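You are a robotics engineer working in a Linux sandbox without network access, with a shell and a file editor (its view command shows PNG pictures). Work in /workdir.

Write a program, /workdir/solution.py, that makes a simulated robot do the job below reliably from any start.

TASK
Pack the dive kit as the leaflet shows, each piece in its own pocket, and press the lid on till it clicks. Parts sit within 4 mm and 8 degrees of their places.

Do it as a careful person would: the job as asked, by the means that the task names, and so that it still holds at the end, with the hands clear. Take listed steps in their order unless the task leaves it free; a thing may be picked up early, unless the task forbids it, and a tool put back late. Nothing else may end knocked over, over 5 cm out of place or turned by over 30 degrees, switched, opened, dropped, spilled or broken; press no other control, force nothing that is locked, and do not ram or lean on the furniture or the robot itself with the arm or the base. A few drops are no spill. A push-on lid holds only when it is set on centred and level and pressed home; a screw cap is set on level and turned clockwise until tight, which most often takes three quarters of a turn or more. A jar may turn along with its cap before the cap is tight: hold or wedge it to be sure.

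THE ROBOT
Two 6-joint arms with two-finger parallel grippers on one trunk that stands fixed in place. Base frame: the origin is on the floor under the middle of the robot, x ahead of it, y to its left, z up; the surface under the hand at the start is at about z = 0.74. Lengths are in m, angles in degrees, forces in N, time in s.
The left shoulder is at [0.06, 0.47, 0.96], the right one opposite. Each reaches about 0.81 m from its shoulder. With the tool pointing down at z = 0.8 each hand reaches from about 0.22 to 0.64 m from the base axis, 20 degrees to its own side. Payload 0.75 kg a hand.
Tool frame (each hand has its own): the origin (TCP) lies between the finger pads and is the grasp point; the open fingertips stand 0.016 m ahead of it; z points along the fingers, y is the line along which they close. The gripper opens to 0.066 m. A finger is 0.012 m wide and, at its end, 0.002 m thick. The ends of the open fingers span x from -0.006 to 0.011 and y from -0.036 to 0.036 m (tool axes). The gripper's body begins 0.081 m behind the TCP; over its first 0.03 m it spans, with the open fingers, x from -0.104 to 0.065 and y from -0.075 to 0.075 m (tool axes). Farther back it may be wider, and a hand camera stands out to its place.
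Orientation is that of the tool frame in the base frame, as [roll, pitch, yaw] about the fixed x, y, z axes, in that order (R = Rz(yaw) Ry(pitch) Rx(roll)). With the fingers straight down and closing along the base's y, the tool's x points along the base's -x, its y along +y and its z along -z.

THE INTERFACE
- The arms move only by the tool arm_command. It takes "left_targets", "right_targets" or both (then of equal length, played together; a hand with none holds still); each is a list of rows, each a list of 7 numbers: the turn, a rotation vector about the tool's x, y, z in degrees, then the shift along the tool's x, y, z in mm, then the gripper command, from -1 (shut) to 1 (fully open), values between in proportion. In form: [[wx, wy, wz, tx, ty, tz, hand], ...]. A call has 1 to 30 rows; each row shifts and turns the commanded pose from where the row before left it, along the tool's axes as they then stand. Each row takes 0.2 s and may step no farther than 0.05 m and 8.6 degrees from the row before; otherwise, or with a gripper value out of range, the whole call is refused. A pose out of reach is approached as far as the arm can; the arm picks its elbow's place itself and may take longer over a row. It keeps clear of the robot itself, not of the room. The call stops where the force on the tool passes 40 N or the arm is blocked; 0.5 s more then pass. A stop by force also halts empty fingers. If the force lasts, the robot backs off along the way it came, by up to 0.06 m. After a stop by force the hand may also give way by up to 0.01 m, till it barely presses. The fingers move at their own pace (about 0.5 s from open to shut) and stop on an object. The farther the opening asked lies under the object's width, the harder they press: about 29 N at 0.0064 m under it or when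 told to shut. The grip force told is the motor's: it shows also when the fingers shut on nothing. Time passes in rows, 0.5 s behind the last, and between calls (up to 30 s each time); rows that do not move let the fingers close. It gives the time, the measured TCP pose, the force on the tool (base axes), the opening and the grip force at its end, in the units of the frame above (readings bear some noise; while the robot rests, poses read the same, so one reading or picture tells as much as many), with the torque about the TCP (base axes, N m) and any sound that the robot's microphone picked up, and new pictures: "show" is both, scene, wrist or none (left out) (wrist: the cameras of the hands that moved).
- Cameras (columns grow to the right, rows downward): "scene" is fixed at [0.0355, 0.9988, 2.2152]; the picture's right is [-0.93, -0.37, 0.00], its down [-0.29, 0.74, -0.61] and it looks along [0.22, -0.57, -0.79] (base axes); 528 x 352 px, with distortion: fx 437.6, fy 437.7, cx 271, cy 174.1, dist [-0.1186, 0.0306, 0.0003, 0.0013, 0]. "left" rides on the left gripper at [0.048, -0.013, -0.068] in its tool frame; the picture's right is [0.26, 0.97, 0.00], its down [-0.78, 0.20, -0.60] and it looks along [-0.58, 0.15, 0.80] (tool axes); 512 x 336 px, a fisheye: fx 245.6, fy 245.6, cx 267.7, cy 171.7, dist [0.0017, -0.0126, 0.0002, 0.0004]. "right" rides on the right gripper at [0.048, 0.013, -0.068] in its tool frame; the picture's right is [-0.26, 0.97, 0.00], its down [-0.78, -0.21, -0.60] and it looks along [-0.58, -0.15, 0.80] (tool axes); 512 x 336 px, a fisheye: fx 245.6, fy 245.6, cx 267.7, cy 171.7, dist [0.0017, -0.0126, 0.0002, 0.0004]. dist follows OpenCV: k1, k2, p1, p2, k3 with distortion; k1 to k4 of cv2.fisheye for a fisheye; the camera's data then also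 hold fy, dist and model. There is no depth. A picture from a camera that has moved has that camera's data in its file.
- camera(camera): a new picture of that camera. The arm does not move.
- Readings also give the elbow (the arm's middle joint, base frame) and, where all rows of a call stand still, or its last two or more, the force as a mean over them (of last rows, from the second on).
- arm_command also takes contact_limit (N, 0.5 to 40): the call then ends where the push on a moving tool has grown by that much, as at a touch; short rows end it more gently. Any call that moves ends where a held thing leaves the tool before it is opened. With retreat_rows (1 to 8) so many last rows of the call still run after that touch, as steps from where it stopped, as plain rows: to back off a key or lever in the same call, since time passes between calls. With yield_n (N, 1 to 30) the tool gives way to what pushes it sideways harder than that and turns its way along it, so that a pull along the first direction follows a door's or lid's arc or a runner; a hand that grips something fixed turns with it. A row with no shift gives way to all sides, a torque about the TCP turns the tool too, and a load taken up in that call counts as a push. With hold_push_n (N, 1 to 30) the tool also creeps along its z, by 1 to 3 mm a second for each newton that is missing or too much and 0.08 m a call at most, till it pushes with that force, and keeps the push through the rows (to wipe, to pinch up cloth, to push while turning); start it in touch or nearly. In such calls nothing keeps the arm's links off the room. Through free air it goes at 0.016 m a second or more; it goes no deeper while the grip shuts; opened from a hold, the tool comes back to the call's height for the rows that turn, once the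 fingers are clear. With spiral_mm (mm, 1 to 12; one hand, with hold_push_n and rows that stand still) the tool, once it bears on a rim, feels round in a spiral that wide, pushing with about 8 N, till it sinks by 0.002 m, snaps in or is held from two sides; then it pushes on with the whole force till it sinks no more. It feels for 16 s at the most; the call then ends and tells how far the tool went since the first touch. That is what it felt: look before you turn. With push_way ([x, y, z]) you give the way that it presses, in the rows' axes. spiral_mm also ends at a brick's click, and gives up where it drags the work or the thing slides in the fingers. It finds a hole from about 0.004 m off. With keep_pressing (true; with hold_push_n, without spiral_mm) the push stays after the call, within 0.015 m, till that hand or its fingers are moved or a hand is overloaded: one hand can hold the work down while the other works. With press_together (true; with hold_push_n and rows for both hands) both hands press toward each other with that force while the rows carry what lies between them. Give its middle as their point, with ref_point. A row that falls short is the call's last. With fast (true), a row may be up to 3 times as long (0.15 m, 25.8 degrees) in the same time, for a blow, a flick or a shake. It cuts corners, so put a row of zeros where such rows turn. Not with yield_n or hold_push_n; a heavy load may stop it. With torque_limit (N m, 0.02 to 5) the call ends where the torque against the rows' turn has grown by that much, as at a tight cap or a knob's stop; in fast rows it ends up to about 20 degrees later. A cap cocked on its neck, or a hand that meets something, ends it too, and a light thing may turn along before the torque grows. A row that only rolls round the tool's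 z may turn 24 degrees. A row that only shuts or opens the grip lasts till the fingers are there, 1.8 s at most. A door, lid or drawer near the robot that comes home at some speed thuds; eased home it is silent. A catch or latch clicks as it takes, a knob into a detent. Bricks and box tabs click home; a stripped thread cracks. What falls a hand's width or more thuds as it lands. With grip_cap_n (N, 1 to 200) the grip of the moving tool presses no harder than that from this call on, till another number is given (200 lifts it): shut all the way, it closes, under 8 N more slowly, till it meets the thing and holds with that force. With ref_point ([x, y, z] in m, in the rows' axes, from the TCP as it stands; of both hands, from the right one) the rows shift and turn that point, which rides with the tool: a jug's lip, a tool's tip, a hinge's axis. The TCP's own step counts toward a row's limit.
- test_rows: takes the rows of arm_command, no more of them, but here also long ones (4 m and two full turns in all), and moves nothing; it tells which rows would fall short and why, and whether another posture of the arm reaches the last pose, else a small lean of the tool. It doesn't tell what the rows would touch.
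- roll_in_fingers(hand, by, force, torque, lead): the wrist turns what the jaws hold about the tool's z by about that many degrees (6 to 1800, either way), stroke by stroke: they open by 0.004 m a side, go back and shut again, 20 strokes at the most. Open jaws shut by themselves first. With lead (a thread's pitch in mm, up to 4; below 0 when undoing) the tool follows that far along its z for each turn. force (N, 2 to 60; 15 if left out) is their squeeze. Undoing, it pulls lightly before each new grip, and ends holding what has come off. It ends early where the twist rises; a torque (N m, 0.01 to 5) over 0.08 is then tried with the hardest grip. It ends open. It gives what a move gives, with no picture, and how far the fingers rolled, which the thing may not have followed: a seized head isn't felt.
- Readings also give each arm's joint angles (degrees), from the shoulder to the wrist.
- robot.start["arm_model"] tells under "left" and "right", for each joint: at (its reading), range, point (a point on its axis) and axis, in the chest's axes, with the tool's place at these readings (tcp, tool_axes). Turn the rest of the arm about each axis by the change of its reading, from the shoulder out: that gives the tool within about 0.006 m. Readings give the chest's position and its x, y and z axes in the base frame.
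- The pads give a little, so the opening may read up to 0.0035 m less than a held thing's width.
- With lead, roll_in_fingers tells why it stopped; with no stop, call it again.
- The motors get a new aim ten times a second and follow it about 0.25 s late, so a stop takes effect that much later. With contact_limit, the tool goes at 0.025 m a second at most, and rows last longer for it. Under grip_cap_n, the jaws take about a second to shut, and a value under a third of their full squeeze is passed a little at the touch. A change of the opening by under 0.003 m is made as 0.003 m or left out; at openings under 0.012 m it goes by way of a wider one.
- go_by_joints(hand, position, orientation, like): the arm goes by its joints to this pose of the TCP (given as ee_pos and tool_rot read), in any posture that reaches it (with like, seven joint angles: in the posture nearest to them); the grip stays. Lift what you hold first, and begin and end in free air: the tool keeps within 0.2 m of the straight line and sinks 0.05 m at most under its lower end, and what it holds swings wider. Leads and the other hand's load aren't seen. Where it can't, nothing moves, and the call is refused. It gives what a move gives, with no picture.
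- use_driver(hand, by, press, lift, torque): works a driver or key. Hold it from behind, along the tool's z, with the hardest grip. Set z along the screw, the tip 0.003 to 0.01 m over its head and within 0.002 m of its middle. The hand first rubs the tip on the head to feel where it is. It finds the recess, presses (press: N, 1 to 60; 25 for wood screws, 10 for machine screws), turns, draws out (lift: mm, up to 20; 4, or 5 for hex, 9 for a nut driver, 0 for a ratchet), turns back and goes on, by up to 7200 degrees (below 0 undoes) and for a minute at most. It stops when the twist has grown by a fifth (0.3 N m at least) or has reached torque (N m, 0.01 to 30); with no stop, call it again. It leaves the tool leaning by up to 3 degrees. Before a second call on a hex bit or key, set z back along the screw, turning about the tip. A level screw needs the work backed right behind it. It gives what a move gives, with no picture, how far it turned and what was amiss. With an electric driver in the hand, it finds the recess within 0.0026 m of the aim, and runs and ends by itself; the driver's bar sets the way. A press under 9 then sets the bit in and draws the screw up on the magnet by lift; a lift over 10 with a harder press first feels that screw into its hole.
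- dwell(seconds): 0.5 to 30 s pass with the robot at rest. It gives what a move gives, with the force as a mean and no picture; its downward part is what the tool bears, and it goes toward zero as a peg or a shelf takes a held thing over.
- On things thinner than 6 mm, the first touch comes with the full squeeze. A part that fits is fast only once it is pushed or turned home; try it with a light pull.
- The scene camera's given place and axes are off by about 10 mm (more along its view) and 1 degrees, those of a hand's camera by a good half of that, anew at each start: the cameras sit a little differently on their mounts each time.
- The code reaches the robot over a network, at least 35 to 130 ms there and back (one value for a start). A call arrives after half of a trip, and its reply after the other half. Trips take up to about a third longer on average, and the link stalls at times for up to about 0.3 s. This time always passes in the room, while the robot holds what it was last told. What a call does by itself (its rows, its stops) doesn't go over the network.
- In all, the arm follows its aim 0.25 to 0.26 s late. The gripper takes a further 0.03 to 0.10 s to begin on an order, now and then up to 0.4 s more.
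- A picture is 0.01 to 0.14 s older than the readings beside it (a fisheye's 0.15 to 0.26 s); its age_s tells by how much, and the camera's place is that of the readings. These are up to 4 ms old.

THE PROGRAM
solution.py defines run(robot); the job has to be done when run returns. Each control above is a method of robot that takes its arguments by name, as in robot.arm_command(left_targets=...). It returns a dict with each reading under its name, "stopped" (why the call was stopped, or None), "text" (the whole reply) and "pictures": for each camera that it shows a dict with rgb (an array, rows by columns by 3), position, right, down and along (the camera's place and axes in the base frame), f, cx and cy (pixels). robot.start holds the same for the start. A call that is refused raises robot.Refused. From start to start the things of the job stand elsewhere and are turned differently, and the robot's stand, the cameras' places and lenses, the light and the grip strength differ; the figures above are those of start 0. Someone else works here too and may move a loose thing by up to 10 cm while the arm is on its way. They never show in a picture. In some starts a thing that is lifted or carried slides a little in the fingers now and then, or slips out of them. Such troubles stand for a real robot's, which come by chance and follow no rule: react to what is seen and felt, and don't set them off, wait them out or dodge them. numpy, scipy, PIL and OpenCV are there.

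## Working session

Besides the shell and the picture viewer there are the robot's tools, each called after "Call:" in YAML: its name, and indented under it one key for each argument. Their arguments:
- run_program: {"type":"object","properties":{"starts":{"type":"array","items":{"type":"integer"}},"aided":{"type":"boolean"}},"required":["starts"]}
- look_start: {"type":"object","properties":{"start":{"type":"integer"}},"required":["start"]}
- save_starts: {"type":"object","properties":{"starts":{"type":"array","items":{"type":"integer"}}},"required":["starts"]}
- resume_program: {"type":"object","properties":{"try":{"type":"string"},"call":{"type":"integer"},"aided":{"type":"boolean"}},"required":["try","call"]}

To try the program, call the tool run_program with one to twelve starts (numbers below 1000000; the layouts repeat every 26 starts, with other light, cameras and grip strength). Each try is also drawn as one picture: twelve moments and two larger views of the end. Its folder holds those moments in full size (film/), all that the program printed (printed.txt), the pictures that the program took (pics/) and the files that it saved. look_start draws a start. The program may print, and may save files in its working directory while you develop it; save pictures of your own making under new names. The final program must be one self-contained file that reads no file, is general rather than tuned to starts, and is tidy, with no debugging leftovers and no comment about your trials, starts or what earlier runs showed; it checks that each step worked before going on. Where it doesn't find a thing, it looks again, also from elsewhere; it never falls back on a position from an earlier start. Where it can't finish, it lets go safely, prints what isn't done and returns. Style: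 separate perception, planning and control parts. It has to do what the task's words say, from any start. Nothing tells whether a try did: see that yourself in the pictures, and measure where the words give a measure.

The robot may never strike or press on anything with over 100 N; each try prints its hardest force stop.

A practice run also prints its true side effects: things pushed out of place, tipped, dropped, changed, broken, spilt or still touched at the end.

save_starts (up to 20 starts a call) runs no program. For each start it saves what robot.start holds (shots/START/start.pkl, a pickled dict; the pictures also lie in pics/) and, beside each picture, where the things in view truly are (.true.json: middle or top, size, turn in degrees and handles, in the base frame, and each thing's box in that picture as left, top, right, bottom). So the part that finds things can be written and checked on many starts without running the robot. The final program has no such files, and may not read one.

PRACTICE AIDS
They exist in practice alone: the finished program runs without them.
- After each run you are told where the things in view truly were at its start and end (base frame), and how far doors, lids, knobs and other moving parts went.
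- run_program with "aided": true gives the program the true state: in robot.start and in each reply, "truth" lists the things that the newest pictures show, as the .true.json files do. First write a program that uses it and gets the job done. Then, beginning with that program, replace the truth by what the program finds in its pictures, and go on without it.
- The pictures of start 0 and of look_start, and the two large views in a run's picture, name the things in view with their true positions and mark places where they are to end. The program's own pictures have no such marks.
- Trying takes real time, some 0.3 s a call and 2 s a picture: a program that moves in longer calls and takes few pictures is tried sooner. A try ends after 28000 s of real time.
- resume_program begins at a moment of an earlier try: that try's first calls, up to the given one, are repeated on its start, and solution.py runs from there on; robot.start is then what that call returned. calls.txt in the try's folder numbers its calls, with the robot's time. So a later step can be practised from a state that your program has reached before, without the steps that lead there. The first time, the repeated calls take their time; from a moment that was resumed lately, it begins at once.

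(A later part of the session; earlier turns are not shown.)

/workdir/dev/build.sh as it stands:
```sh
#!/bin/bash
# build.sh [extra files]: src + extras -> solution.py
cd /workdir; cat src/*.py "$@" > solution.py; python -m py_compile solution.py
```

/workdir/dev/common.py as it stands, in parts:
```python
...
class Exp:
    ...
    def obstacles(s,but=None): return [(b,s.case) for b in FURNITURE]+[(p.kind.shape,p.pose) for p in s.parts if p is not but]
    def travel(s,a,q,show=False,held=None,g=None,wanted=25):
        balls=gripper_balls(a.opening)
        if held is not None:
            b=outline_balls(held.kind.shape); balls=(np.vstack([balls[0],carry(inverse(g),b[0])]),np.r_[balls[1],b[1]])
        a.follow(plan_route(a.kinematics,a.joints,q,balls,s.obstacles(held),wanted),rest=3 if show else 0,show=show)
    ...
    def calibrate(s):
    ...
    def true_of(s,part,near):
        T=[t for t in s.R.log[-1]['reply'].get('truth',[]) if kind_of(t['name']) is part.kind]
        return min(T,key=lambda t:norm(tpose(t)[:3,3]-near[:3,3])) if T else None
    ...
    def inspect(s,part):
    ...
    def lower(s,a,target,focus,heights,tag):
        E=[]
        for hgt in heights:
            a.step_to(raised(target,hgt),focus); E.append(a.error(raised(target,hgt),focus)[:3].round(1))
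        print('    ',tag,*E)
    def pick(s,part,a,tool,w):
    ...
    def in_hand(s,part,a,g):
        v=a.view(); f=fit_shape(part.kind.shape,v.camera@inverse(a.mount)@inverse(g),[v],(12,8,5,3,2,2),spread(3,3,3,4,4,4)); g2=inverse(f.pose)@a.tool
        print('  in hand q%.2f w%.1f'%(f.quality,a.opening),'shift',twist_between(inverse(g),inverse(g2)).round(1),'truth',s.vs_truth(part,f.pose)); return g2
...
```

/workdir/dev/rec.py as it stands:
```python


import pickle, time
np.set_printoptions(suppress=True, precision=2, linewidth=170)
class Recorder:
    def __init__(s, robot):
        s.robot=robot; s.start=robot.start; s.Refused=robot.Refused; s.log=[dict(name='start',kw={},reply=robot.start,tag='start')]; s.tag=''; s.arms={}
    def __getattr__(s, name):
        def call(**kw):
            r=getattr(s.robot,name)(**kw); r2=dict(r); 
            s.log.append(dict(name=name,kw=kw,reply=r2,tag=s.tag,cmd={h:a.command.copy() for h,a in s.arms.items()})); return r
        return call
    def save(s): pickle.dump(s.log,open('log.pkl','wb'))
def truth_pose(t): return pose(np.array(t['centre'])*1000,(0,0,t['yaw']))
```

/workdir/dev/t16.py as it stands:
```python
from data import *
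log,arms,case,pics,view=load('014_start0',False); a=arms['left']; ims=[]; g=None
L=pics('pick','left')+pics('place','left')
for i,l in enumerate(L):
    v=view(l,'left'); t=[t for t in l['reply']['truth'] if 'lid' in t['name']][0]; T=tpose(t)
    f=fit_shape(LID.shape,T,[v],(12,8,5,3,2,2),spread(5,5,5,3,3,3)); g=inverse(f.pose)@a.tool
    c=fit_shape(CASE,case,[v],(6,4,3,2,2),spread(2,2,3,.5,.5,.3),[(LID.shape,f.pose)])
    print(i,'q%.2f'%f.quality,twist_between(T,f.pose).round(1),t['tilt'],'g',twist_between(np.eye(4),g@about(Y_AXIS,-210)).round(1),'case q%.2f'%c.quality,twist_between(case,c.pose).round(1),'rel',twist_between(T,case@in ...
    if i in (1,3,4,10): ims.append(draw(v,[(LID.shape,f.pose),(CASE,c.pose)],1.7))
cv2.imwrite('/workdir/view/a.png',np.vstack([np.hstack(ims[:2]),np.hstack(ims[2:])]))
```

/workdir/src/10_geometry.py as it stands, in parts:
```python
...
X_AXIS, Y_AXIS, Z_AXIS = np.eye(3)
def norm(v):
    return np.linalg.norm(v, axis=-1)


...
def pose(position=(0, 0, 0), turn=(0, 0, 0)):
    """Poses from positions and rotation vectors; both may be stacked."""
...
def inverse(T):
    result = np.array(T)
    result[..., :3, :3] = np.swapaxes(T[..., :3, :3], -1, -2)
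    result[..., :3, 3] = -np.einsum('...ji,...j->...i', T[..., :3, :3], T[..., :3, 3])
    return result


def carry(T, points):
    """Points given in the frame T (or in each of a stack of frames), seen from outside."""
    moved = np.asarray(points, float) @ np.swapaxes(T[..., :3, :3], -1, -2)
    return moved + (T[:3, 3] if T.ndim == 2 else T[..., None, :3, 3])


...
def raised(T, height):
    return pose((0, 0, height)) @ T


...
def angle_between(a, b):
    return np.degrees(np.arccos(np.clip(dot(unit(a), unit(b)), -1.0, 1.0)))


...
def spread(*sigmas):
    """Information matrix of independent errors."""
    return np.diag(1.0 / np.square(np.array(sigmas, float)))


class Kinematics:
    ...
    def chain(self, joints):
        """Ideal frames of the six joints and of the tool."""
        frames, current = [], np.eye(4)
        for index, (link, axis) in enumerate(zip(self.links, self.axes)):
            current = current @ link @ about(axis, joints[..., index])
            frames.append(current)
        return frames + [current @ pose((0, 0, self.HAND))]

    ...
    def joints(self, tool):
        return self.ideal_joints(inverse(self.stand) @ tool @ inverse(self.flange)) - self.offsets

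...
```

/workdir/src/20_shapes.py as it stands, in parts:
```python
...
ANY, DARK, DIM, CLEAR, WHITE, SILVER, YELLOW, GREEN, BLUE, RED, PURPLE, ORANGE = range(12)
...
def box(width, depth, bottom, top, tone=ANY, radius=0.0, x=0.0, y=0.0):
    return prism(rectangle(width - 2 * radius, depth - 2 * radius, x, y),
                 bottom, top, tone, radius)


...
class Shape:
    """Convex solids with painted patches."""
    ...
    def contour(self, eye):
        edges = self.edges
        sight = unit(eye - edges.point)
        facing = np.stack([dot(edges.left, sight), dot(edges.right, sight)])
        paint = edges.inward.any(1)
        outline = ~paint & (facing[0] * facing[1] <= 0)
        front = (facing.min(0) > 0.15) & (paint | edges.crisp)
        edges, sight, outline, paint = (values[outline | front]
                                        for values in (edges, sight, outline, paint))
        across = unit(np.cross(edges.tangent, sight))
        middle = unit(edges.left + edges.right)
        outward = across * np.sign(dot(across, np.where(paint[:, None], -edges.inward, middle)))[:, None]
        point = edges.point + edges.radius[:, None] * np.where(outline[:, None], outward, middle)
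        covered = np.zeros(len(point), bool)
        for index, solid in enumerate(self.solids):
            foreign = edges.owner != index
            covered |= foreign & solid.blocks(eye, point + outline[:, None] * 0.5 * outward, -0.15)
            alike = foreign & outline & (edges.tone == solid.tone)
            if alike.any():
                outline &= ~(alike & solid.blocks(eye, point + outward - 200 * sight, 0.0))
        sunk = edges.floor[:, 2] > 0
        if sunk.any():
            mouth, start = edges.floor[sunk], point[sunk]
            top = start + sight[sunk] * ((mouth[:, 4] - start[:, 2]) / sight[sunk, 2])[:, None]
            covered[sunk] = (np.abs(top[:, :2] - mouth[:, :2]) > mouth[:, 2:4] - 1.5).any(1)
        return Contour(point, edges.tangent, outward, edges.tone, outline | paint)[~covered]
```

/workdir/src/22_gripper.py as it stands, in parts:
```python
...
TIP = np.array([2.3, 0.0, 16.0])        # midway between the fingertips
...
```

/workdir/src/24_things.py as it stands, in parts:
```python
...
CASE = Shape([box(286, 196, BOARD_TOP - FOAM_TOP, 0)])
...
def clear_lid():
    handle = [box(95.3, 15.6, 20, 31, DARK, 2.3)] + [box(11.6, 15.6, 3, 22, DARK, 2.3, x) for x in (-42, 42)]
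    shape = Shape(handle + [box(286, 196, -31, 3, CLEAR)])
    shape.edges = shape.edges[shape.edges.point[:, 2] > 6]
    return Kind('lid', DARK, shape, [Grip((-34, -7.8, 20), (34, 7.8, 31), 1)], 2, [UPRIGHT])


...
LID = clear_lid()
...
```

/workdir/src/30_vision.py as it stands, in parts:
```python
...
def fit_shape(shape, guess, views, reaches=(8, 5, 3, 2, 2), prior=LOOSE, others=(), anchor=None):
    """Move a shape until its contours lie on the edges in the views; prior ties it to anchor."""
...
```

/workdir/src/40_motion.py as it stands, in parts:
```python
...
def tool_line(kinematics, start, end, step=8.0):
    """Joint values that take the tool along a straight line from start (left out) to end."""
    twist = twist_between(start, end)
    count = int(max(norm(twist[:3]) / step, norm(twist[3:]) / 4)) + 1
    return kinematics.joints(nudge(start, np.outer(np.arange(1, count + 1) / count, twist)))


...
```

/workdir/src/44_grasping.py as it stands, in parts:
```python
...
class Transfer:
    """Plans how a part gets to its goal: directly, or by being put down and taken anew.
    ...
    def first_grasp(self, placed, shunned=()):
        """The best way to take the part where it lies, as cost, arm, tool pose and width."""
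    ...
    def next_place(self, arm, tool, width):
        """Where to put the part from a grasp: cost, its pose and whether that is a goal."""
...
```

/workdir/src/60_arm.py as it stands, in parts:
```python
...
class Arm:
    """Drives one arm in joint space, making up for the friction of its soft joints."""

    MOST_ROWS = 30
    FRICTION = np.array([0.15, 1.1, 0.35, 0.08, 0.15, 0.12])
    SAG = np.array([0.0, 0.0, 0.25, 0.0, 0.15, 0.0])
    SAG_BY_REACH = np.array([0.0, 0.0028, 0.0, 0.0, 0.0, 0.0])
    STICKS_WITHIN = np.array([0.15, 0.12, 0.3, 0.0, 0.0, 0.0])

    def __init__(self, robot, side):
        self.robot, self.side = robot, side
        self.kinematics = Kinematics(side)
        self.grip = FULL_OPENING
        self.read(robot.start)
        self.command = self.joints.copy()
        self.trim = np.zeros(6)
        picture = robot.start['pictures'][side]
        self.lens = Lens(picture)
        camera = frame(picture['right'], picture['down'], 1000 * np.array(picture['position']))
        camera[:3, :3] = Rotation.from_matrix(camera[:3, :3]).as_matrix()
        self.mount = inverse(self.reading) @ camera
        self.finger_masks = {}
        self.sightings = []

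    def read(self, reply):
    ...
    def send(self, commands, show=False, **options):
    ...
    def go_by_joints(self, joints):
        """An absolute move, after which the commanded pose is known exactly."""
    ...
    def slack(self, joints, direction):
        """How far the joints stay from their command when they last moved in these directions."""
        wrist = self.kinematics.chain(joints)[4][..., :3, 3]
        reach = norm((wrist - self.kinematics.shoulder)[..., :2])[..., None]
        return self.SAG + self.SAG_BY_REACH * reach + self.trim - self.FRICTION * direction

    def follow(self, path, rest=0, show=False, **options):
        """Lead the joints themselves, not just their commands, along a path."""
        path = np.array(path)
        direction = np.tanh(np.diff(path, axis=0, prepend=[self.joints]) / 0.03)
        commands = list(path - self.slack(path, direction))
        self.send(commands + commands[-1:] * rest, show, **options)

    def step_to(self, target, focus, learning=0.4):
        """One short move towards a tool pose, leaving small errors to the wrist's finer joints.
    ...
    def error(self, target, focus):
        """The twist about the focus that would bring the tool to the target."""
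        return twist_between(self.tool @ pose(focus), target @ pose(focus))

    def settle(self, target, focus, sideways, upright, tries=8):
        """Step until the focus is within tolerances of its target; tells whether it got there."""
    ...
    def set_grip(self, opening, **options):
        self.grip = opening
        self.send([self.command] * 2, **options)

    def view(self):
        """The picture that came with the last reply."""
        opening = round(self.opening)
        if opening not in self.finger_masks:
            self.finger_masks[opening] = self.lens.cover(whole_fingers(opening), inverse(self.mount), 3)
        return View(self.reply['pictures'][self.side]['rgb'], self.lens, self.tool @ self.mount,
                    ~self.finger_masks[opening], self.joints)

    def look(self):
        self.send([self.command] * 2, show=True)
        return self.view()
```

View /workdir/view/a.png

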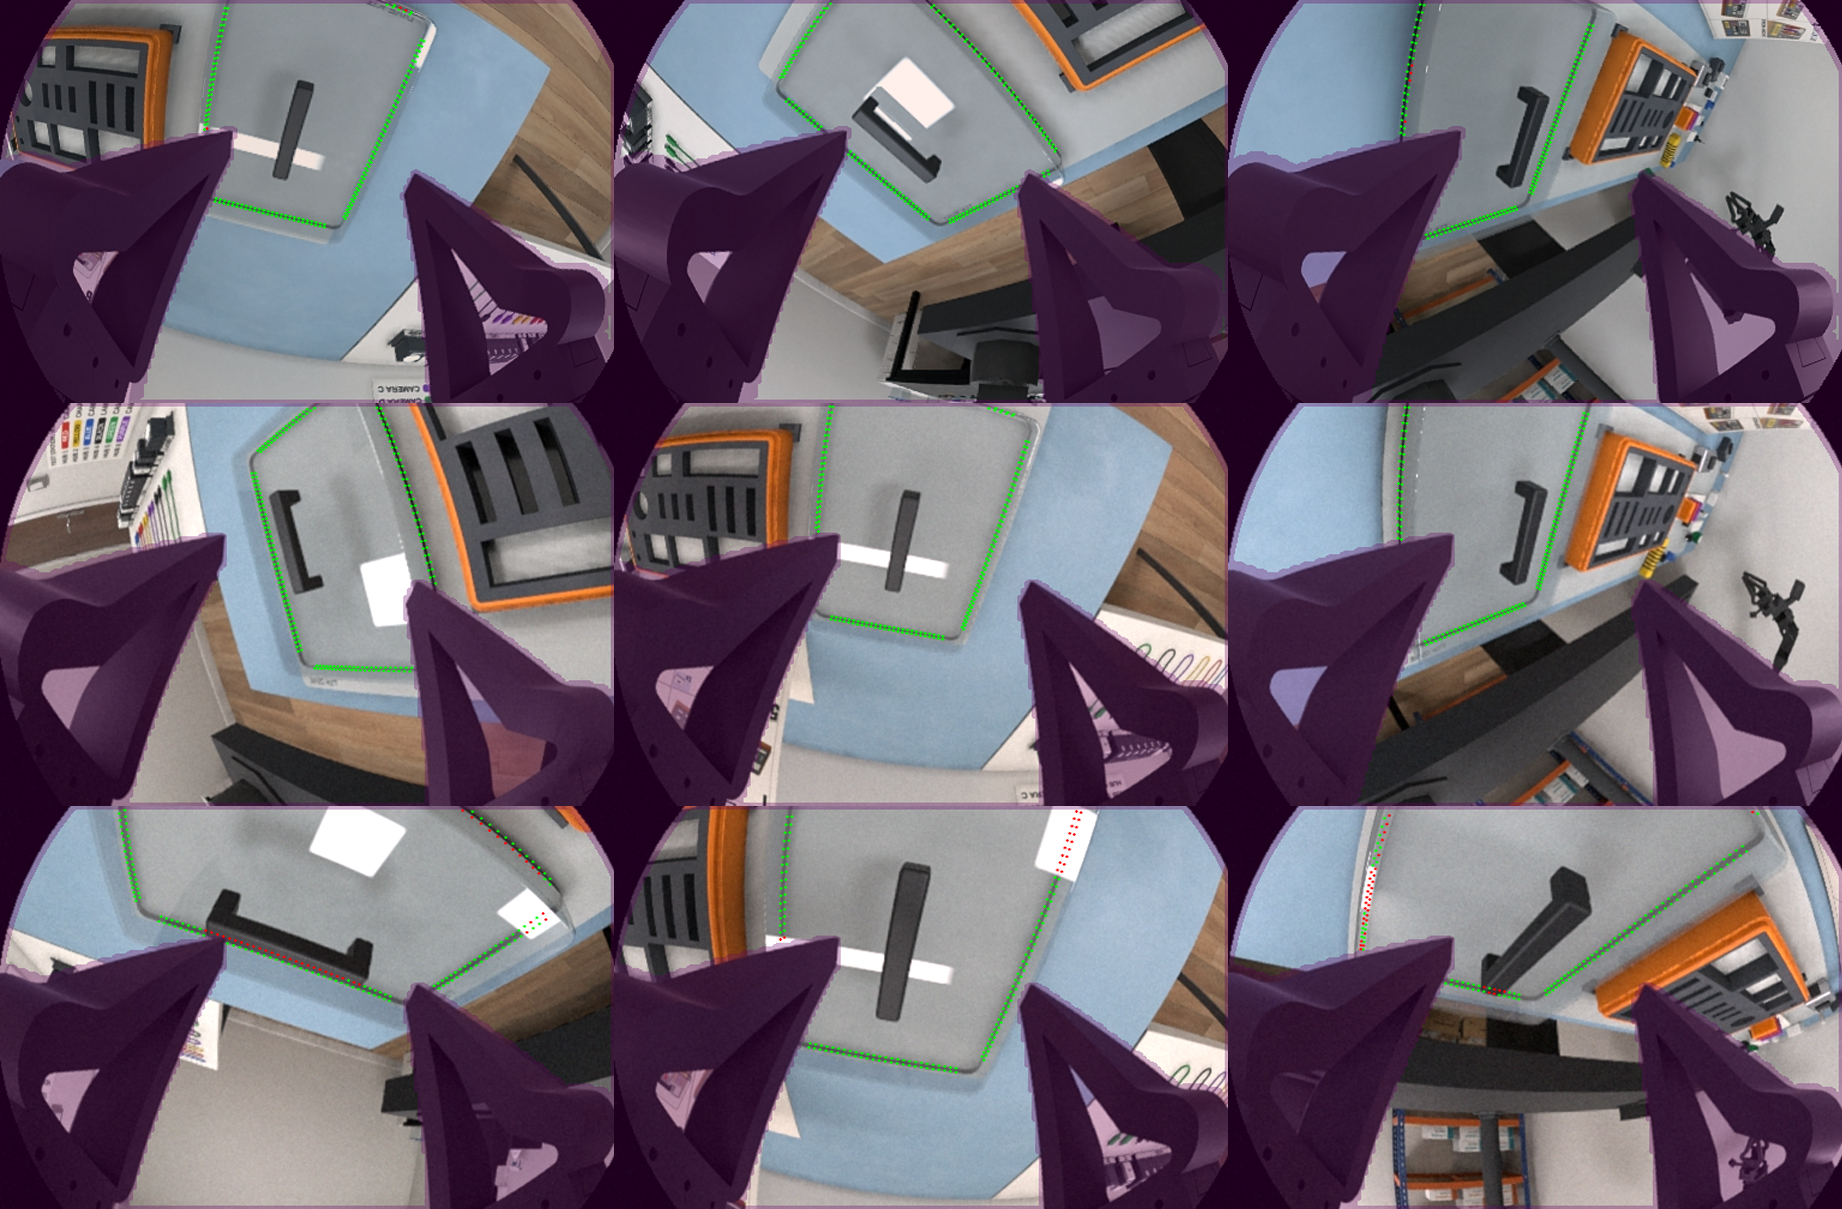

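```bash
cd /workdir && python - <<'E'
p='src/24_things.py'; s=open(p).read()
s=s.replace("""    shape = Shape(handle + [box(286, 196, -31, 3, CLEAR)])
    shape.edges = shape.edges[shape.edges.point[:, 2] > 6]
""","""    gasket = ([box(250, 1.8, -30.5, -25.2, DIM, 0.85, 0, y) for y in (98, -98)]
              + [box(1.8, 160, -30.5, -25.2, DIM, 0.85, x) for x in (143, -143)])
    shape = Shape([*handle, *gasket, box(286, 196, -31, 3, CLEAR)])
    edges = shape.edges
    edges.crisp[:] = False
    sparse = np.arange(len(edges.point)) % 3 == 0
    shape.edges = edges[(edges.point[:, 2] > 6) | ((edges.tone == DIM) & sparse)]
""")
open(p,'w').write(s)
p='src/20_shapes.py'; s=open(p).read()
s=s.replace("foreign = edges.owner != index","foreign = (edges.owner != index) & (solid.tone != CLEAR)")
open(p,'w').write(s)
E
cd dev; sed -i 's/f=fit_shape(LID.shape,T,\[v\],(12,8,5,3,2,2),spread(5,5,5,3,3,3))/f=fit_shape(LID.shape,T if g is None or i in (1,20) else a.tool@inverse(g),[v],(12,8,5,3,2,2) if i<4 or i==20 else (4,3,2,2),spread(5,5,5,3,3,3))/' t16.py; python t16.py
```

```text
0 q0.90 [-0.3  0.3  0.1  0.   0.  -0.3] 0 g [11.1  0.1 73.2 -0.8 -0.7 -0.5] case q0.98 [-0.7  0.1 -0.5  0.1 -0.1 -0.1] rel [0.1 0.1 0.2] 0.5
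1 q0.97 [-0.1  0.1  0.2  0.1  0.6 -0.1] 1 g [ 9.3 -0.3 36.8  0.7 -1.4 -0.3] case q0.97 [-0.4  0.4 -0.3  0.1 -0.1 -0. ] rel [ 0.3 -0.3  0.2] -8.7
2 q0.97 [-0.   0.7  0.   0.4  1.5 -0.3] 2 g [ 9.3 -0.3 36.8  0.7 -1.4 -0.3] case q0.98 [-0.6  0.4 -0.6  0.1 -0.1 -0. ] rel [0.6 0.4 0.1] -9.1
3 q0.97 [-0.7  0.   0.2 -0.   1.  -0.1] 1 g [ 9.2 -0.4 36.9  0.7 -1.4 -0.3] case q0.66 [-0.3  0.   0.1  0.1  0.2  0. ] rel [-0.6  0.1  0.1] -2.0
4 q0.97 [-0.5 -0.   0.2  0.3 -1.5 -0.1] 1 g [ 9.2 -0.4 37.   0.7 -1.4 -0.3] case q0.69 [-0.4 -0.2 -0.   0.1  0.2  0. ] rel [-0.2  0.3  0.2] -2.6
5 q0.58 [ 0.8  0.1 -0.9  0.5 -4.4 -0. ] 2 g [ 9.5 -0.5 37.1  1.5 -0.6  0.3] case q0.63 [-0.4  0.2  0.   0.1  0.1  0. ] rel [ 1.2  0.  -0.9] -1.7
6 q0.56 [ 1.8  0.4  0.3  0.5 -5.3 -0.2] 1 g [ 9.5 -0.6 36.8  2.5 -0.5  0.4] case q0.64 [-0.4  0.   0.1  0.   0.1 -0.1] rel [2.2 0.4 0.3] 2.4
7 q0.56 [ 1.9  0.5  0.   0.6 -5.2 -0.1] 1 g [ 9.5 -0.6 36.8  2.4 -0.4  0.4] case q0.64 [-0.3  0.1  0.1  0.1  0.1  0. ] rel [ 2.2  0.4 -0. ] 4.8
8 q0.56 [ 1.3 -0.1  0.3  0.6 -4.1  0.1] 0 g [ 9.5 -0.3 36.5  1.3 -0.4  0.4] case q0.65 [-0.4  0.2  0.1  0.1  0.1  0. ] rel [ 1.6 -0.3  0.2] 4.8
9 q0.56 [ 2.1  0.3  0.5  0.4 -3.1  0. ] 2 g [ 9.5  0.  36.2 -0.1 -0.   0.3] case q0.60 [-0.3  0.1  0.2  0.1  0.1  0. ] rel [2.3 0.3 0.3] 8.6
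10 q0.56 [ 2.2  0.1  0.4  0.4 -3.  -0.1] 2 g [ 9.5  0.1 36.2 -0.3  0.1  0.4] case q0.60 [-0.2  0.1  0.1  0.   0.1 -0. ] rel [2.4 0.1 0.3] 10.7
11 q0.56 [ 2.3 -0.1  0.5  0.4 -3.  -0.1] 2 g [ 9.5  0.1 36.2 -0.4  0.1  0.4] case q0.60 [-0.2  0.1  0.2  0.1  0.1 -0. ] rel [ 2.5 -0.1  0.3] 9.5
12 q0.56 [ 1.9  0.1  0.7  0.4 -2.4  0. ] 2 g [ 9.5  0.3 35.9 -1.4  0.2  0.3] case q0.60 [-0.2 -0.2  0.2  0.1  0.1  0. ] rel [2.1 0.4 0.5] 14.7
13 q0.55 [ 2.3 -0.4  0.6  0.3 -2.4  0.1] 2 g [ 9.5  0.3 35.9 -1.6  0.4  0.2] case q0.60 [ 0.2 -0.7  0.1  0.1  0.1  0. ] rel [2.1 0.4 0.5] 17.2
14 q0.54 [ 1.4 -0.6  0.6  0.3 -2.3 -0. ] 2 g [ 9.5  0.3 35.9 -1.7  0.5  0.2] case q0.59 [ 0.3 -1.   0.1  0.1  0.1 -0.1] rel [1.1 0.4 0.5] 17.3
15 q0.54 [ 1.7 -0.7  0.6  0.2 -2.3 -0. ] 2 g [ 9.5  0.3 35.9 -1.7  0.5  0.1] case q0.60 [ 0.5 -1.1  0.1  0.1  0.1 -0. ] rel [1.2 0.4 0.5] 21.2
16 q0.54 [ 1.9  0.2  0.6  0.3 -2.4  0. ] 2 g [ 9.5  0.3 35.8 -1.8  0.6  0. ] case q0.58 [ 0.6 -1.1  0.1  0.2  0.1 -0. ] rel [1.2 1.4 0.6] 23.0
17 q0.53 [ 1.8  0.5  0.9  0.2 -2.3  0. ] 2 g [ 9.3  0.4 35.6 -2.1  0.6 -0.1] case q0.59 [ 0.6 -0.8  0.4  0.1  0.2 -0.1] rel [1.2 1.4 0.5] 25.1
18 q0.53 [ 2.1  0.3  0.7 -0.  -2.4  0.1] 2 g [ 8.3  0.3 33.9 -2.5  0.7 -0.2] case q0.62 [ 0.8 -1.   0.2  0.1  0.1 -0. ] rel [1.2 1.4 0.5] 22.0
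19 q0.54 [ 2.2  0.3  0.7  0.1 -2.3  0.1] 2 g [ 8.3  0.3 33.8 -2.3  0.6 -0.2] case q0.61 [ 1.  -1.   0.2  0.1  0.1 -0. ] rel [1.2 1.4 0.5] 20.8
20 q0.90 [-0.   0.8  0.4 -0.   2.1  0.1] 2 g [ 6.8  2.3 94.9 -7.1  1.2 -0.3] case q0.71 [ 0.9 -0.6 -0.1  0.1  0.1 -0.1] rel [-1.   1.5  0.5] -6.9
```

```bash
cd /workdir && python - <<'E'
p='src/60_arm.py'; s=open(p).read()
s=s.replace("""    STICKS_WITHIN =""","""    COMPLIANCE = np.array([0.24, 0.17, 0.12, 0.4, 0.3, 0.4])      # degrees for each N m
    STICKS_WITHIN =""")
s=s.replace("""        self.trim = np.zeros(6)
""","""        self.trim = np.zeros(6)
        self.load = 0.0     # N that pull the fingertips down; negative for a push against them
""")
s=s.replace("""        wrist = self.kinematics.chain(joints)[4][..., :3, 3]
        reach = norm((wrist - self.kinematics.shoulder)[..., :2])[..., None]
        return self.SAG + self.SAG_BY_REACH * reach + self.trim - self.FRICTION * direction
""","""        frames = np.stack(self.kinematics.chain(joints), -3)
        places = frames[..., :3, 3]
        reach = norm((places[..., 4, :] - self.kinematics.shoulder)[..., :2])[..., None]
        axes = np.einsum('...jab,jb->...ja', frames[..., :6, :3, :3], self.kinematics.axes)
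        torques = -self.load * np.cross(axes, places[..., 6:, :] - places[..., :6, :])[..., 2] / 1000
        return (self.SAG + self.SAG_BY_REACH * reach + self.COMPLIANCE * torques + self.trim
                - self.FRICTION * direction)
""")
open(p,'w').write(s)
E
cat > dev/e9.py <<'E'
def run(robot):
    e=Exp(robot); R=e.R
    try:
        e.calibrate()
        part=[p for p in e.parts if p.kind is LID][0]; e.inspect(part); e.inspect(part)
        goal=e.case@pose((0,0,31))
        tr=Transfer(LID,goal@LID.twins,np.zeros(2),list(e.arms.values()),e.case,e.obstacles(part))
        c,a,tool,w=tr.first_grasp(part.pose); print(' leg',a.side,'cost %.1f tilt %.0f'%(c,angle_between(tool[:3,2],-Z_AXIS)),'tip',carry(inverse(part.pose)@tool,TIP),'axis',(inverse(part.pose)@tool)[:3,2])
        g=e.pick(part,a,tool,w); c,P,ok=tr.next_place(a,g,w); print('to',ok,c,P[:3,3],angle_between((P@g)[:3,2],-Z_AXIS),a.kinematics.joints(P@g))
        a.load=4.5
        a.follow(tool_line(a.kinematics,a.tool,raised(a.tool,40)),rest=2,show=True); g=e.in_hand(part,a,g)
        R.tag='place'; e.travel(a,a.kinematics.joints(raised(P@g,55)),True,part,g,15); g=e.in_hand(part,a,g); a.go_by_joints(a.command)
        f=fit_shape(CASE,e.case,[a.view()],(3,2,2),spread(.7,.7,.7,.2,.2,.2),[(LID.shape,a.tool@inverse(g))]) if 0 else None
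        tool=P@g; focus=carry(inverse(g),[0,0,-31.])
        def truth():
            t=e.true_of(part,P); return None if t is None else (np.array(t['centre'])*1000-e.case[:3,3],t['yaw'],t['tilt'])
        def heard(): return [x for x in a.reply['text'].split('\n') if 'sound' in x.lower() or 'click' in x.lower() or 'hear' in x.lower()]
        e.lower(a,tool,focus,(42,32,24,17,11,6),'down'); n=len(R.log); print(a.settle(raised(tool,3),focus,0.5,1.5),len(R.log)-n,a.error(raised(tool,3),focus),a.trim); a.look(); print(truth())
        for h in np.arange(0,-16,-3.):
            if h<-6: a.load=0
            a.step_to(raised(tool,h),focus,0.0); a.look()
            print('h',h,'z %.1f'%((a.tool@inverse(g))[2,3]-788),a.error(raised(tool,h),focus),a.force,truth(),heard(),'call',len(R.log))
        a.step_to(a.tool,focus,0.0); a.set_grip(30); a.set_grip(30); a.look(); print('released',truth(),heard())
        lid=P@pose((0,0,-7)); t0=a.tool; tip=carry(t0,TIP); touch=pose((0,0,lid[2,3]+3-tip[2]))@t0
        for h in (15,9,4,0,-2): a.step_to(raised(touch,h),TIP,0.0); print('to plate',h,a.error(raised(touch,h),TIP),a.force)
        touch=a.tool
        for F in (4,8,12,16,20,24,28,32,36):
            a.load=-F; q=a.kinematics.joints(touch); a.send([q-a.slack(q,np.array([0,1,0,0,0,0]))]*4,show=True); print('F',F,a.error(touch,TIP),a.force,truth(),heard(),a.joints-a.command)
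            if 'click' in a.reply['text']: print(a.reply['text'],list(a.reply)); break
        a.load=0; a.follow(tool_line(a.kinematics,a.tool,raised(a.tool,70)),rest=2,show=True); print(truth())
    except Blocked as x: print('BLOCKED',x,a.reply['text'])
    finally: R.save(); print('.'*2000)
E
dev/build.sh dev/rec.py dev/common.py dev/e9.py
```

```text
(no output)
```

Call:
run_program:
  starts: [0,9]
  aided: true

```text
start 0: the program ran to its end; ended at 199 s after 95 calls; force stops 0; side effects: none; picture: runs/015_start0/film.png
truly, at the start (base frame, m): silver housing middle [0.61, -0.19, 0.768], turned -85.0 degrees; kit camera middle [0.65, -0.32, 0.763], turned 18.0 degrees; twin charger middle [0.64, -0.449, 0.762], turned 1.0 degrees; yellow float middle [0.389, -0.279, 0.762], turned -156.0 degrees; green dive light middle [0.315, -0.2, 0.76], turned -167.0 degrees; blue buckle middle [0.337, -0.359, 0.761], turned -178.0 degrees; blue buckle middle [0.553, -0.474, 0.758], turned 36.0 degrees; red filter middle [0.5, -0.21, 0.774], turned 0.0 degrees; purple filter middle [0.5, -0.24, 0.774], turned 0.0 degrees; orange filter middle [0.5, -0.18, 0.774], turned 0.0 degrees; white battery middle [0.583, -0.376, 0.765], turned -4.0 degrees; white battery middle [0.5, -0.315, 0.769], turned 0.0 degrees; white battery middle [0.5, -0.345, 0.769], turned 0.0 degrees; black knob screw middle [0.411, -0.587, 0.762], turned 22.0 degrees; black knob screw middle [0.482, -0.464, 0.761], turned 173.0 degrees; clear case lid middle [0.475, 0.325, 0.779], turned 1.0 degrees
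truly, at the end (base frame, m): silver housing middle [0.61, -0.19, 0.768], turned -85.0 degrees; kit camera middle [0.65, -0.32, 0.763], turned 18.0 degrees; twin charger middle [0.64, -0.449, 0.762], turned 1.0 degrees; yellow float middle [0.389, -0.279, 0.762], turned -156.0 degrees; green dive light middle [0.315, -0.2, 0.76], turned -167.0 degrees; blue buckle middle [0.337, -0.359, 0.761], turned -178.0 degrees; blue buckle middle [0.553, -0.474, 0.758], turned 36.0 degrees; red filter middle [0.5, -0.21, 0.774], turned 0.0 degrees; purple filter middle [0.5, -0.24, 0.774], turned 0.0 degrees; orange filter middle [0.5, -0.18, 0.774], turned 0.0 degrees; white battery middle [0.583, -0.376, 0.765], turned -4.0 degrees; white battery middle [0.5, -0.315, 0.769], turned 0.0 degrees; white battery middle [0.5, -0.345, 0.769], turned 0.0 degrees; black knob screw middle [0.411, -0.587, 0.762], turned 22.0 degrees; black knob screw middle [0.482, -0.464, 0.761], turned 173.0 degrees; clear case lid middle [0.511, 0.029, 0.812], turned 90.0 degrees
0, 0) ['heard: snap'] [-0.09 -1.97 -0.8   0.76 -0.12  0.13]
F 28 [ 0.44 -0.3   0.82  0.08 -0.46 -0.29] [-8.3  8.3 22. ] (array([ 1., -1., 24.]), 90.0, 0) [] [-0.08 -2.27 -1.26  0.78  0.11  0.24]
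F 32 [ 0.44 -0.3   0.82  0.08 -0.46 -0.29] [-9.7  7.9 23.9] (array([ 1., -1., 24.]), 90.0, 0) [] [-0.08 -2.69 -1.42  0.89  0.07  0.24]
F 36 [ 0.43 -0.29  0.91  0.18 -0.46 -0.29] [10.5 -5.8 30. ] (array([ 1., -1., 24.]), 90.0, 0) [] [-0.11 -3.15 -1.47  1.13 -0.08  0.13]
(array([ 1., -1., 24.]), 90.0, 0)
................................................................................................................................................................................................................................................................................................................................................................................................................................................................................................................................................................................................................................................................................................................................................................................................................................................................................................................................................................................................................................................................................................................................................................................................................................................................................................................................................................................................................................................................................................................................................................................................................................................................................................................................................................................................................................................................................................................................................................................................................................................................................

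start 9: the program ran to its end; ended at 206 s after 102 calls; force stops 0; side effects: none; picture: runs/015_start9/film.png
truly, at the start (base frame, m): silver housing middle [0.694, -0.168, 0.768], turned 11.0 degrees; kit camera middle [0.625, -0.301, 0.763], turned 82.0 degrees; twin charger middle [0.505, -0.561, 0.754], turned 149.0 degrees; yellow float middle [0.407, 0.017, 0.762], turned 116.0 degrees; green dive light middle [0.446, -0.313, 0.763], turned 149.0 degrees; blue buckle middle [0.605, -0.499, 0.753], turned -165.0 degrees; blue buckle middle [0.393, -0.227, 0.761], turned 0.0 degrees; red filter middle [0.55, -0.21, 0.774], turned 0.0 degrees; purple filter middle [0.55, -0.24, 0.774], turned 0.0 degrees; orange filter middle [0.55, -0.18, 0.774], turned 0.0 degrees; white battery middle [0.725, -0.412, 0.745], turned 87.0 degrees; white battery middle [0.55, -0.315, 0.769], turned 0.0 degrees; white battery middle [0.55, -0.345, 0.769], turned 0.0 degrees; black knob screw middle [0.431, -0.391, 0.761], turned -64.0 degrees; black knob screw middle [0.782, -0.411, 0.749], turned -15.0 degrees; clear case lid middle [0.55, 0.308, 0.779], turned 0.0 degrees
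truly, at the end (base frame, m): silver housing middle [0.694, -0.168, 0.768], turned 11.0 degrees; kit camera middle [0.625, -0.301, 0.763], turned 82.0 degrees; twin charger middle [0.505, -0.561, 0.754], turned 149.0 degrees; yellow float middle [0.407, 0.017, 0.762], turned 116.0 degrees; green dive light middle [0.446, -0.313, 0.763], turned 149.0 degrees; blue buckle middle [0.605, -0.499, 0.753], turned -165.0 degrees; blue buckle middle [0.393, -0.227, 0.761], turned 0.0 degrees; red filter middle [0.55, -0.21, 0.774], turned 0.0 degrees; purple filter middle [0.55, -0.24, 0.774], turned 0.0 degrees; orange filter middle [0.55, -0.18, 0.774], turned 0.0 degrees; white battery middle [0.725, -0.412, 0.745], turned 87.0 degrees; white battery middle [0.55, -0.315, 0.769], turned 0.0 degrees; white battery middle [0.55, -0.345, 0.769], turned 0.0 degrees; black knob screw middle [0.431, -0.391, 0.761], turned -64.0 degrees; black knob screw middle [0.782, -0.411, 0.749], turned -15.0 degrees; clear case lid middle [0.561, 0.029, 0.812], turned -90.0 degrees
) [] [-0.07 -2.01 -0.56  1.66 -0.05  0.72]
F 28 [ 1.24  0.56  1.22  0.45 -1.14 -0.59] [-0.4  0.2 21.3] (array([ 1., -1., 24.]), -90.0, 0) ['heard: snap'] [-0.07 -2.33 -0.81  1.89 -0.02  0.6 ]
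F 32 [ 0.89  0.67  1.19  0.45 -1.07 -0.75] [ 4.4 -1.7 24.5] (array([ 1., -1., 24.]), -90.0, 0) [] [-0.05 -2.84 -0.85  2.09 -0.27  0.64]
F 36 [ 1.23  0.9   1.29  0.56 -1.12 -0.77] [14.9 -6.9 26.5] (array([ 1., -1., 24.]), -90.0, 0) [] [-0.04 -3.32 -0.87  2.48 -0.36  0.53]
(array([ 1., -1., 24.]), -90.0, 0)
................................................................................................................................................................................................................................................................................................................................................................................................................................................................................................................................................................................................................................................................................................................................................................................................................................................................................................................................................................................................................................................................................................................................................................................................................................................................................................................................................................................................................................................................................................................................................................................................................................................................................................................................................................................................................................................................................................................................................................................................................................................................................
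```

```bash
cd /workdir; for d in runs/015*; do cut -c1-200 $d/printed.txt | grep -v '^\.\.\.'; done
```

```text
misfit [0.6 0.4 0.3 0.7 0.4 0.5 0.3 0.6 0.3 0.7 0.5 0.6 0.5 0.7 0.4 0.8 0.7 1. ] 104.0
  seen q0.95 [-0.1  0.3 -0. ] yaw -0.3 tilt 0.1/0
  seen q0.89 [ 0.2  0.3 -0.1] yaw -0.4 tilt 0.0/0
 leg left cost 1.8 tilt 25 tip [ 0.  -0.  25.5] axis [-0.42 -0.   -0.91]
  hover q0.90 [-0.4  0.1  0.2] yaw -0.3 tilt 0.2/0
     down [-1.   0.2 -1.2] [-0.8  0.5 -0.9] [ 0.9  0.  -0.7] [ 1.6 -0.2  1. ] [-0.8 -0.9 -0.1]
  closed True [-0.34 -0.35 -0.36 -0.11  0.16 -0.05] w 15.5 of 15.6 27.5 [-0.34 -0.04 -0.46 -0.11  0.16 -0.05]
  in hand q0.97 w15.5 shift [-0.1  0.2 -0.1 -0.1 -0.  -0.1] truth [-0.5  0.8  0.3] yaw -0.4 tilt 0.5/0
to True 0.2050072066930292 [510.  30. 819.] 24.873166253658916 [ 37.14  53.33  46.63  21.59  67.55 117.54]
  in hand q0.97 w15.5 shift [-0. -0.  0.  0. -0.  0.] truth [-0.5  0.3 -0. ] yaw -0.4 tilt 0.3/0
  in hand q0.87 w15.5 shift [-0.1  0.1  0.1 -0.  -0.  -0. ] truth [-0.2  0.2 -0.4] yaw -0.4 tilt 0.3/0
     down [-1.  -0.9  0. ] [-0.4  0.9 -2.2] [-0.8  0.6 -1.7] [-1.6  0.3 -4.7] [-0.9  0.3 -0.1] [ 0.4 -0.1  1.6]
True 0 [ 0.39 -0.09 -1.37 -0.06 -0.14 -0.13] [ 0.    0.06 -0.32 -0.26  0.1   0.01]
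(array([ 0.,  0., 35.]), 90.0, 0)
h 0.0 z 31.3 [-0.14  0.17 -0.29  0.04 -0.05 -0.17] [ 4.4 -2.1  1.2] (array([ 1.,  0., 31.]), 90.0, 0) [] call 67
h -3.0 z 27.0 [ 0.56 -0.21  0.98 -0.17 -0.22 -0.19] [-13.2  11.   -2. ] (array([ 0.,  0., 27.]), 90.0, 0) [] call 69
h -6.0 z 25.2 [ 0.08  0.09 -0.18  0.12 -0.04  0.03] [ 13.3 -10.2   1.1] (array([ 0.,  0., 25.]), 90.0, 0) [] call 71
h -9.0 z 25.4 [-0.93  1.44 -3.36  0.42  0.12  0.04] [-15.9  11.9   4.4] (array([ 1., -1., 25.]), 90.0, 0) [] call 73
h -12.0 z 25.1 [-1.12  1.86 -6.13  0.81  0.1   0.04] [ 9.3 -5.3 14. ] (array([ 1., -1., 25.]), 90.0, 0) [] call 75
h -15.0 z 25.2 [-1.12  1.96 -9.23  0.81  0.1   0.04] [-11.2  11.1   9.6] (array([ 1., -1., 25.]), 90.0, 0) [] call 77
released (array([ 1., -1., 25.]), 90.0, 0) []
to plate 15 [ 0.1   0.21 -0.56 -0.02 -0.18 -0.11] [ 3.9 -3.6  3.7]
to plate 9 [ 0.33  0.22  1.49 -0.14 -0.25  0.03] [ 4.  -4.2  4.1]
to plate 4 [-0.66  0.74 -3.49  0.08  0.1  -0.04] [1.9 0.  1.7]
to plate 0 [-1.26  1.06 -6.64  0.37  0.08 -0.04] [-3.5  4.6  8.7]
to plate -2 [-1.47  1.07 -8.55  0.47  0.08 -0.04] [-7.8  8.2 11.3]
F 4 [0. 0. 0. 0. 0. 0.] [-13.8  11.1   6.4] (array([ 1., -1., 25.]), 90.0, 0) [] [ 0.    0.14 -0.24 -0.15  0.21  0.01]
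F 8 [ 0.12 -0.1   0.02 -0.01 -0.18 -0.11] [-11.7   9.8   9.1] (array([ 1., -1., 25.]), 90.0, 0) [] [-0.02 -0.22 -0.52  0.01  0.33  0.16]
F 12 [ 0.12 -0.1   0.22 -0.01 -0.36 -0.33] [-11.1   8.7  11.9] (array([ 1., -1., 25.]), 90.0, 0) [] [-0.04 -0.57 -0.79  0.15  0.38  0.42]
F 16 [ 0.24 -0.09  0.22  0.08 -0.46 -0.29] [ 5.  -2.1 15.6] (array([ 1., -1., 25.]), 90.0, 0) [] [-0.08 -0.97 -0.97  0.42  0.39  0.31]
F 20 [ 0.24 -0.08  0.31  0.18 -0.46 -0.29] [-2.3  2.6 18.4] (array([ 1., -1., 25.]), 90.0, 0) [] [-0.1  -1.42 -1.01  0.65  0.24  0.2 ]
F 24 [ 0.41 -0.3   0.9   0.18 -0.37 -0.33] [ 4.5 -1.7 23.2] (array([ 1., -1., 24.]), 90.0, 0) ['heard: snap'] [-0.09 -1.97 -0.8   0.76 -0.12  0.13]
F 28 [ 0.44 -0.3   0.82  0.08 -0.46 -0.29] [-8.3  8.3 22. ] (array([ 1., -1., 24.]), 90.0, 0) [] [-0.08 -2.27 -1.26  0.78  0.11  0.24]
F 32 [ 0.44 -0.3   0.82  0.08 -0.46 -0.29] [-9.7  7.9 23.9] (array([ 1., -1., 24.]), 90.0, 0) [] [-0.08 -2.69 -1.42  0.89  0.07  0.24]
F 36 [ 0.43 -0.29  0.91  0.18 -0.46 -0.29] [10.5 -5.8 30. ] (array([ 1., -1., 24.]), 90.0, 0) [] [-0.11 -3.15 -1.47  1.13 -0.08  0.13]
(array([ 1., -1., 24.]), 90.0, 0)
misfit [0.4 0.3 0.5 0.4 0.6 0.6 0.3 0.7 0.7 0.3 0.5 0.5 0.6 0.3 0.4 0.3 0.3 0.5] 90.0
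  seen q0.60 [1.7 5.4 1.8] yaw -0.7 tilt 0.6/0
  seen q0.89 [ 0.6  0.3 -0.4] yaw -0.2 tilt 0.1/0
 leg left cost 3.1 tilt 45 tip [-0.   0.  25.5] axis [ 0.71 -0.   -0.71]
  hover q0.96 [0.8 0.2 0.2] yaw 0.1 tilt 0.2/0
     down [0.6 1.4 2.1] [ 1.4 -0.3  2.3] [0.7 0.7 0.4] [-0.2 -0.7  0.7] [0.3 0.4 0.9]
  closed True [ 0.32  0.36  0.93 -0.1  -0.44  0.06] w 15.6 of 15.6 30.0 [ 0.04  0.6   0.82 -0.11 -0.35  0.16]
  in hand q0.94 w15.6 shift [ 0.2  0.8  0.1 -0.2  0.3 -0.1] truth [ 0.6 -0.6  0.5] yaw 0.2 tilt 0.7/1
to True 0.4146150314680149 [560.  30. 819.] 44.331956195599744 [ 28.46  57.81  46.1   47.92  59.65 104.31]
  in hand q0.95 w15.6 shift [ 0.  -0.  -0.1  0.  -0.  -0. ] truth [-0.1 -0.3  0.5] yaw 0.2 tilt 0.6/1
  in hand q0.94 w15.6 shift [-0.1  0.1  0.1  0.2  0.1 -0. ] truth [-0.  -0.2 -0.1] yaw -0.1 tilt 0.4/0
     down [-1.1 -0.8 -4.3] [-1.2 -0.5 -3. ] [ 0.  -0.3 -2.9] [ 0.5 -0.5  1.2] [-0.1 -1.   0.7] [-1.3  1.2 -3. ]
False 8 [ 0.43 -0.36  1.19 -0.24 -0.26  0.12] [-0.02  0.08  0.02 -0.23 -0.18 -0.01]
(array([ 0.,  0., 33.]), -90.0, 0)
h 0.0 z 33.0 [ 0.12 -0.28 -2.02 -0.26 -0.05  0.22] [ 4.8 -2.5 -2.3] (array([ 0.,  0., 33.]), -90.0, 0) [] call 74
h -3.0 z 27.7 [ 0.34 -0.69  0.34 -0.26  0.09  0.04] [ 7.2 -2.6  0.5] (array([ 0.,  0., 28.]), -90.0, 0) [] call 76
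h -6.0 z 27.2 [ 0.25 -0.59 -2.16 -0.26  0.09  0.04] [-2.   1.5 -1.2] (array([ 0.,  0., 27.]), -90.0, 0) [] call 78
h -9.0 z 25.1 [ 0.1   0.21 -3.11  0.24  0.06 -0.04] [ 6.6 -2.7  5.3] (array([ 0.,  0., 25.]), -90.0, 0) [] call 80
h -12.0 z 25.1 [-0.15  0.32 -6.12  0.33  0.14 -0.01] [2.4 0.2 8.5] (array([ 0.,  0., 25.]), -90.0, 0) [] call 82
h -15.0 z 25.0 [-0.87  0.88 -8.97  0.61  0.3  -0.03] [-1.5  4.1 10.1] (array([ 1., -1., 25.]), -90.0, 0) [] call 84
released (array([ 1., -1., 25.]), -90.0, 0) []
to plate 15 [-0.12 -0.14 -1.79 -0.12  0.18  0.21] [-2.   0.5  3.8]
to plate 9 [ 0.15 -0.78 -1.   -0.19  0.05 -0.09] [ 4.6 -1.8  3.8]
to plate 4 [ 0.2  -0.07 -4.93  0.3   0.01  0.01] [-13.    9.    7.4]
to plate 0 [-0.24  0.5  -8.56  0.58  0.17  0.08] [-9.   5.7  9. ]
to plate -2 [ -0.64   0.87 -10.51   0.78   0.26  -0.07] [-10.7   9.1  10.6]
F 4 [ 0.12  0.41 -0.12  0.53 -0.35 -0.14] [ 8.8 -3.4  6.9] (array([ 1., -1., 25.]), -90.0, 0) [] [-0.12  0.23  0.19  0.73 -0.03 -0.24]
F 8 [ 1.05  0.34  0.16  0.73 -0.97 -0.7 ] [-6.   3.3 10.5] (array([ 1., -1., 25.]), -90.0, 0) [] [-0.13 -0.44  0.64  1.34 -0.3   0.12]
F 12 [ 1.02  0.32  0.06  0.62 -0.85 -0.65] [-7.2  3.7 11.6] (array([ 1., -1., 25.]), -90.0, 0) [] [-0.1  -0.92  0.45  1.37 -0.34  0.14]
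F 16 [ 1.15  0.41  0.19  0.6  -0.8  -0.43] [-1.9  0.8 14.3] (array([ 1., -1., 25.]), -90.0, 0) [] [-0.1  -1.24  0.07  1.53 -0.17  0.03]
F 20 [ 0.67  0.48  0.29  0.43 -0.94 -0.7 ] [-3.7  1.1 17.2] (array([ 1., -1., 25.]), -90.0, 0) [] [-0.06 -1.62 -0.32  1.42 -0.19  0.6 ]
F 24 [ 1.1   0.57  0.31  0.45 -1.14 -0.69] [-11.6   7.2  18.3] (array([ 1., -1., 25.]), -90.0, 0) [] [-0.07 -2.01 -0.56  1.66 -0.05  0.72]
F 28 [ 1.24  0.56  1.22  0.45 -1.14 -0.59] [-0.4  0.2 21.3] (array([ 1., -1., 24.]), -90.0, 0) ['heard: snap'] [-0.07 -2.33 -0.81  1.89 -0.02  0.6 ]
F 32 [ 0.89  0.67  1.19  0.45 -1.07 -0.75] [ 4.4 -1.7 24.5] (array([ 1., -1., 24.]), -90.0, 0) [] [-0.05 -2.84 -0.85  2.09 -0.27  0.64]
F 36 [ 1.23  0.9   1.29  0.56 -1.12 -0.77] [14.9 -6.9 26.5] (array([ 1., -1., 24.]), -90.0, 0) [] [-0.04 -3.32 -0.87  2.48 -0.36  0.53]
(array([ 1., -1., 24.]), -90.0, 0)
```

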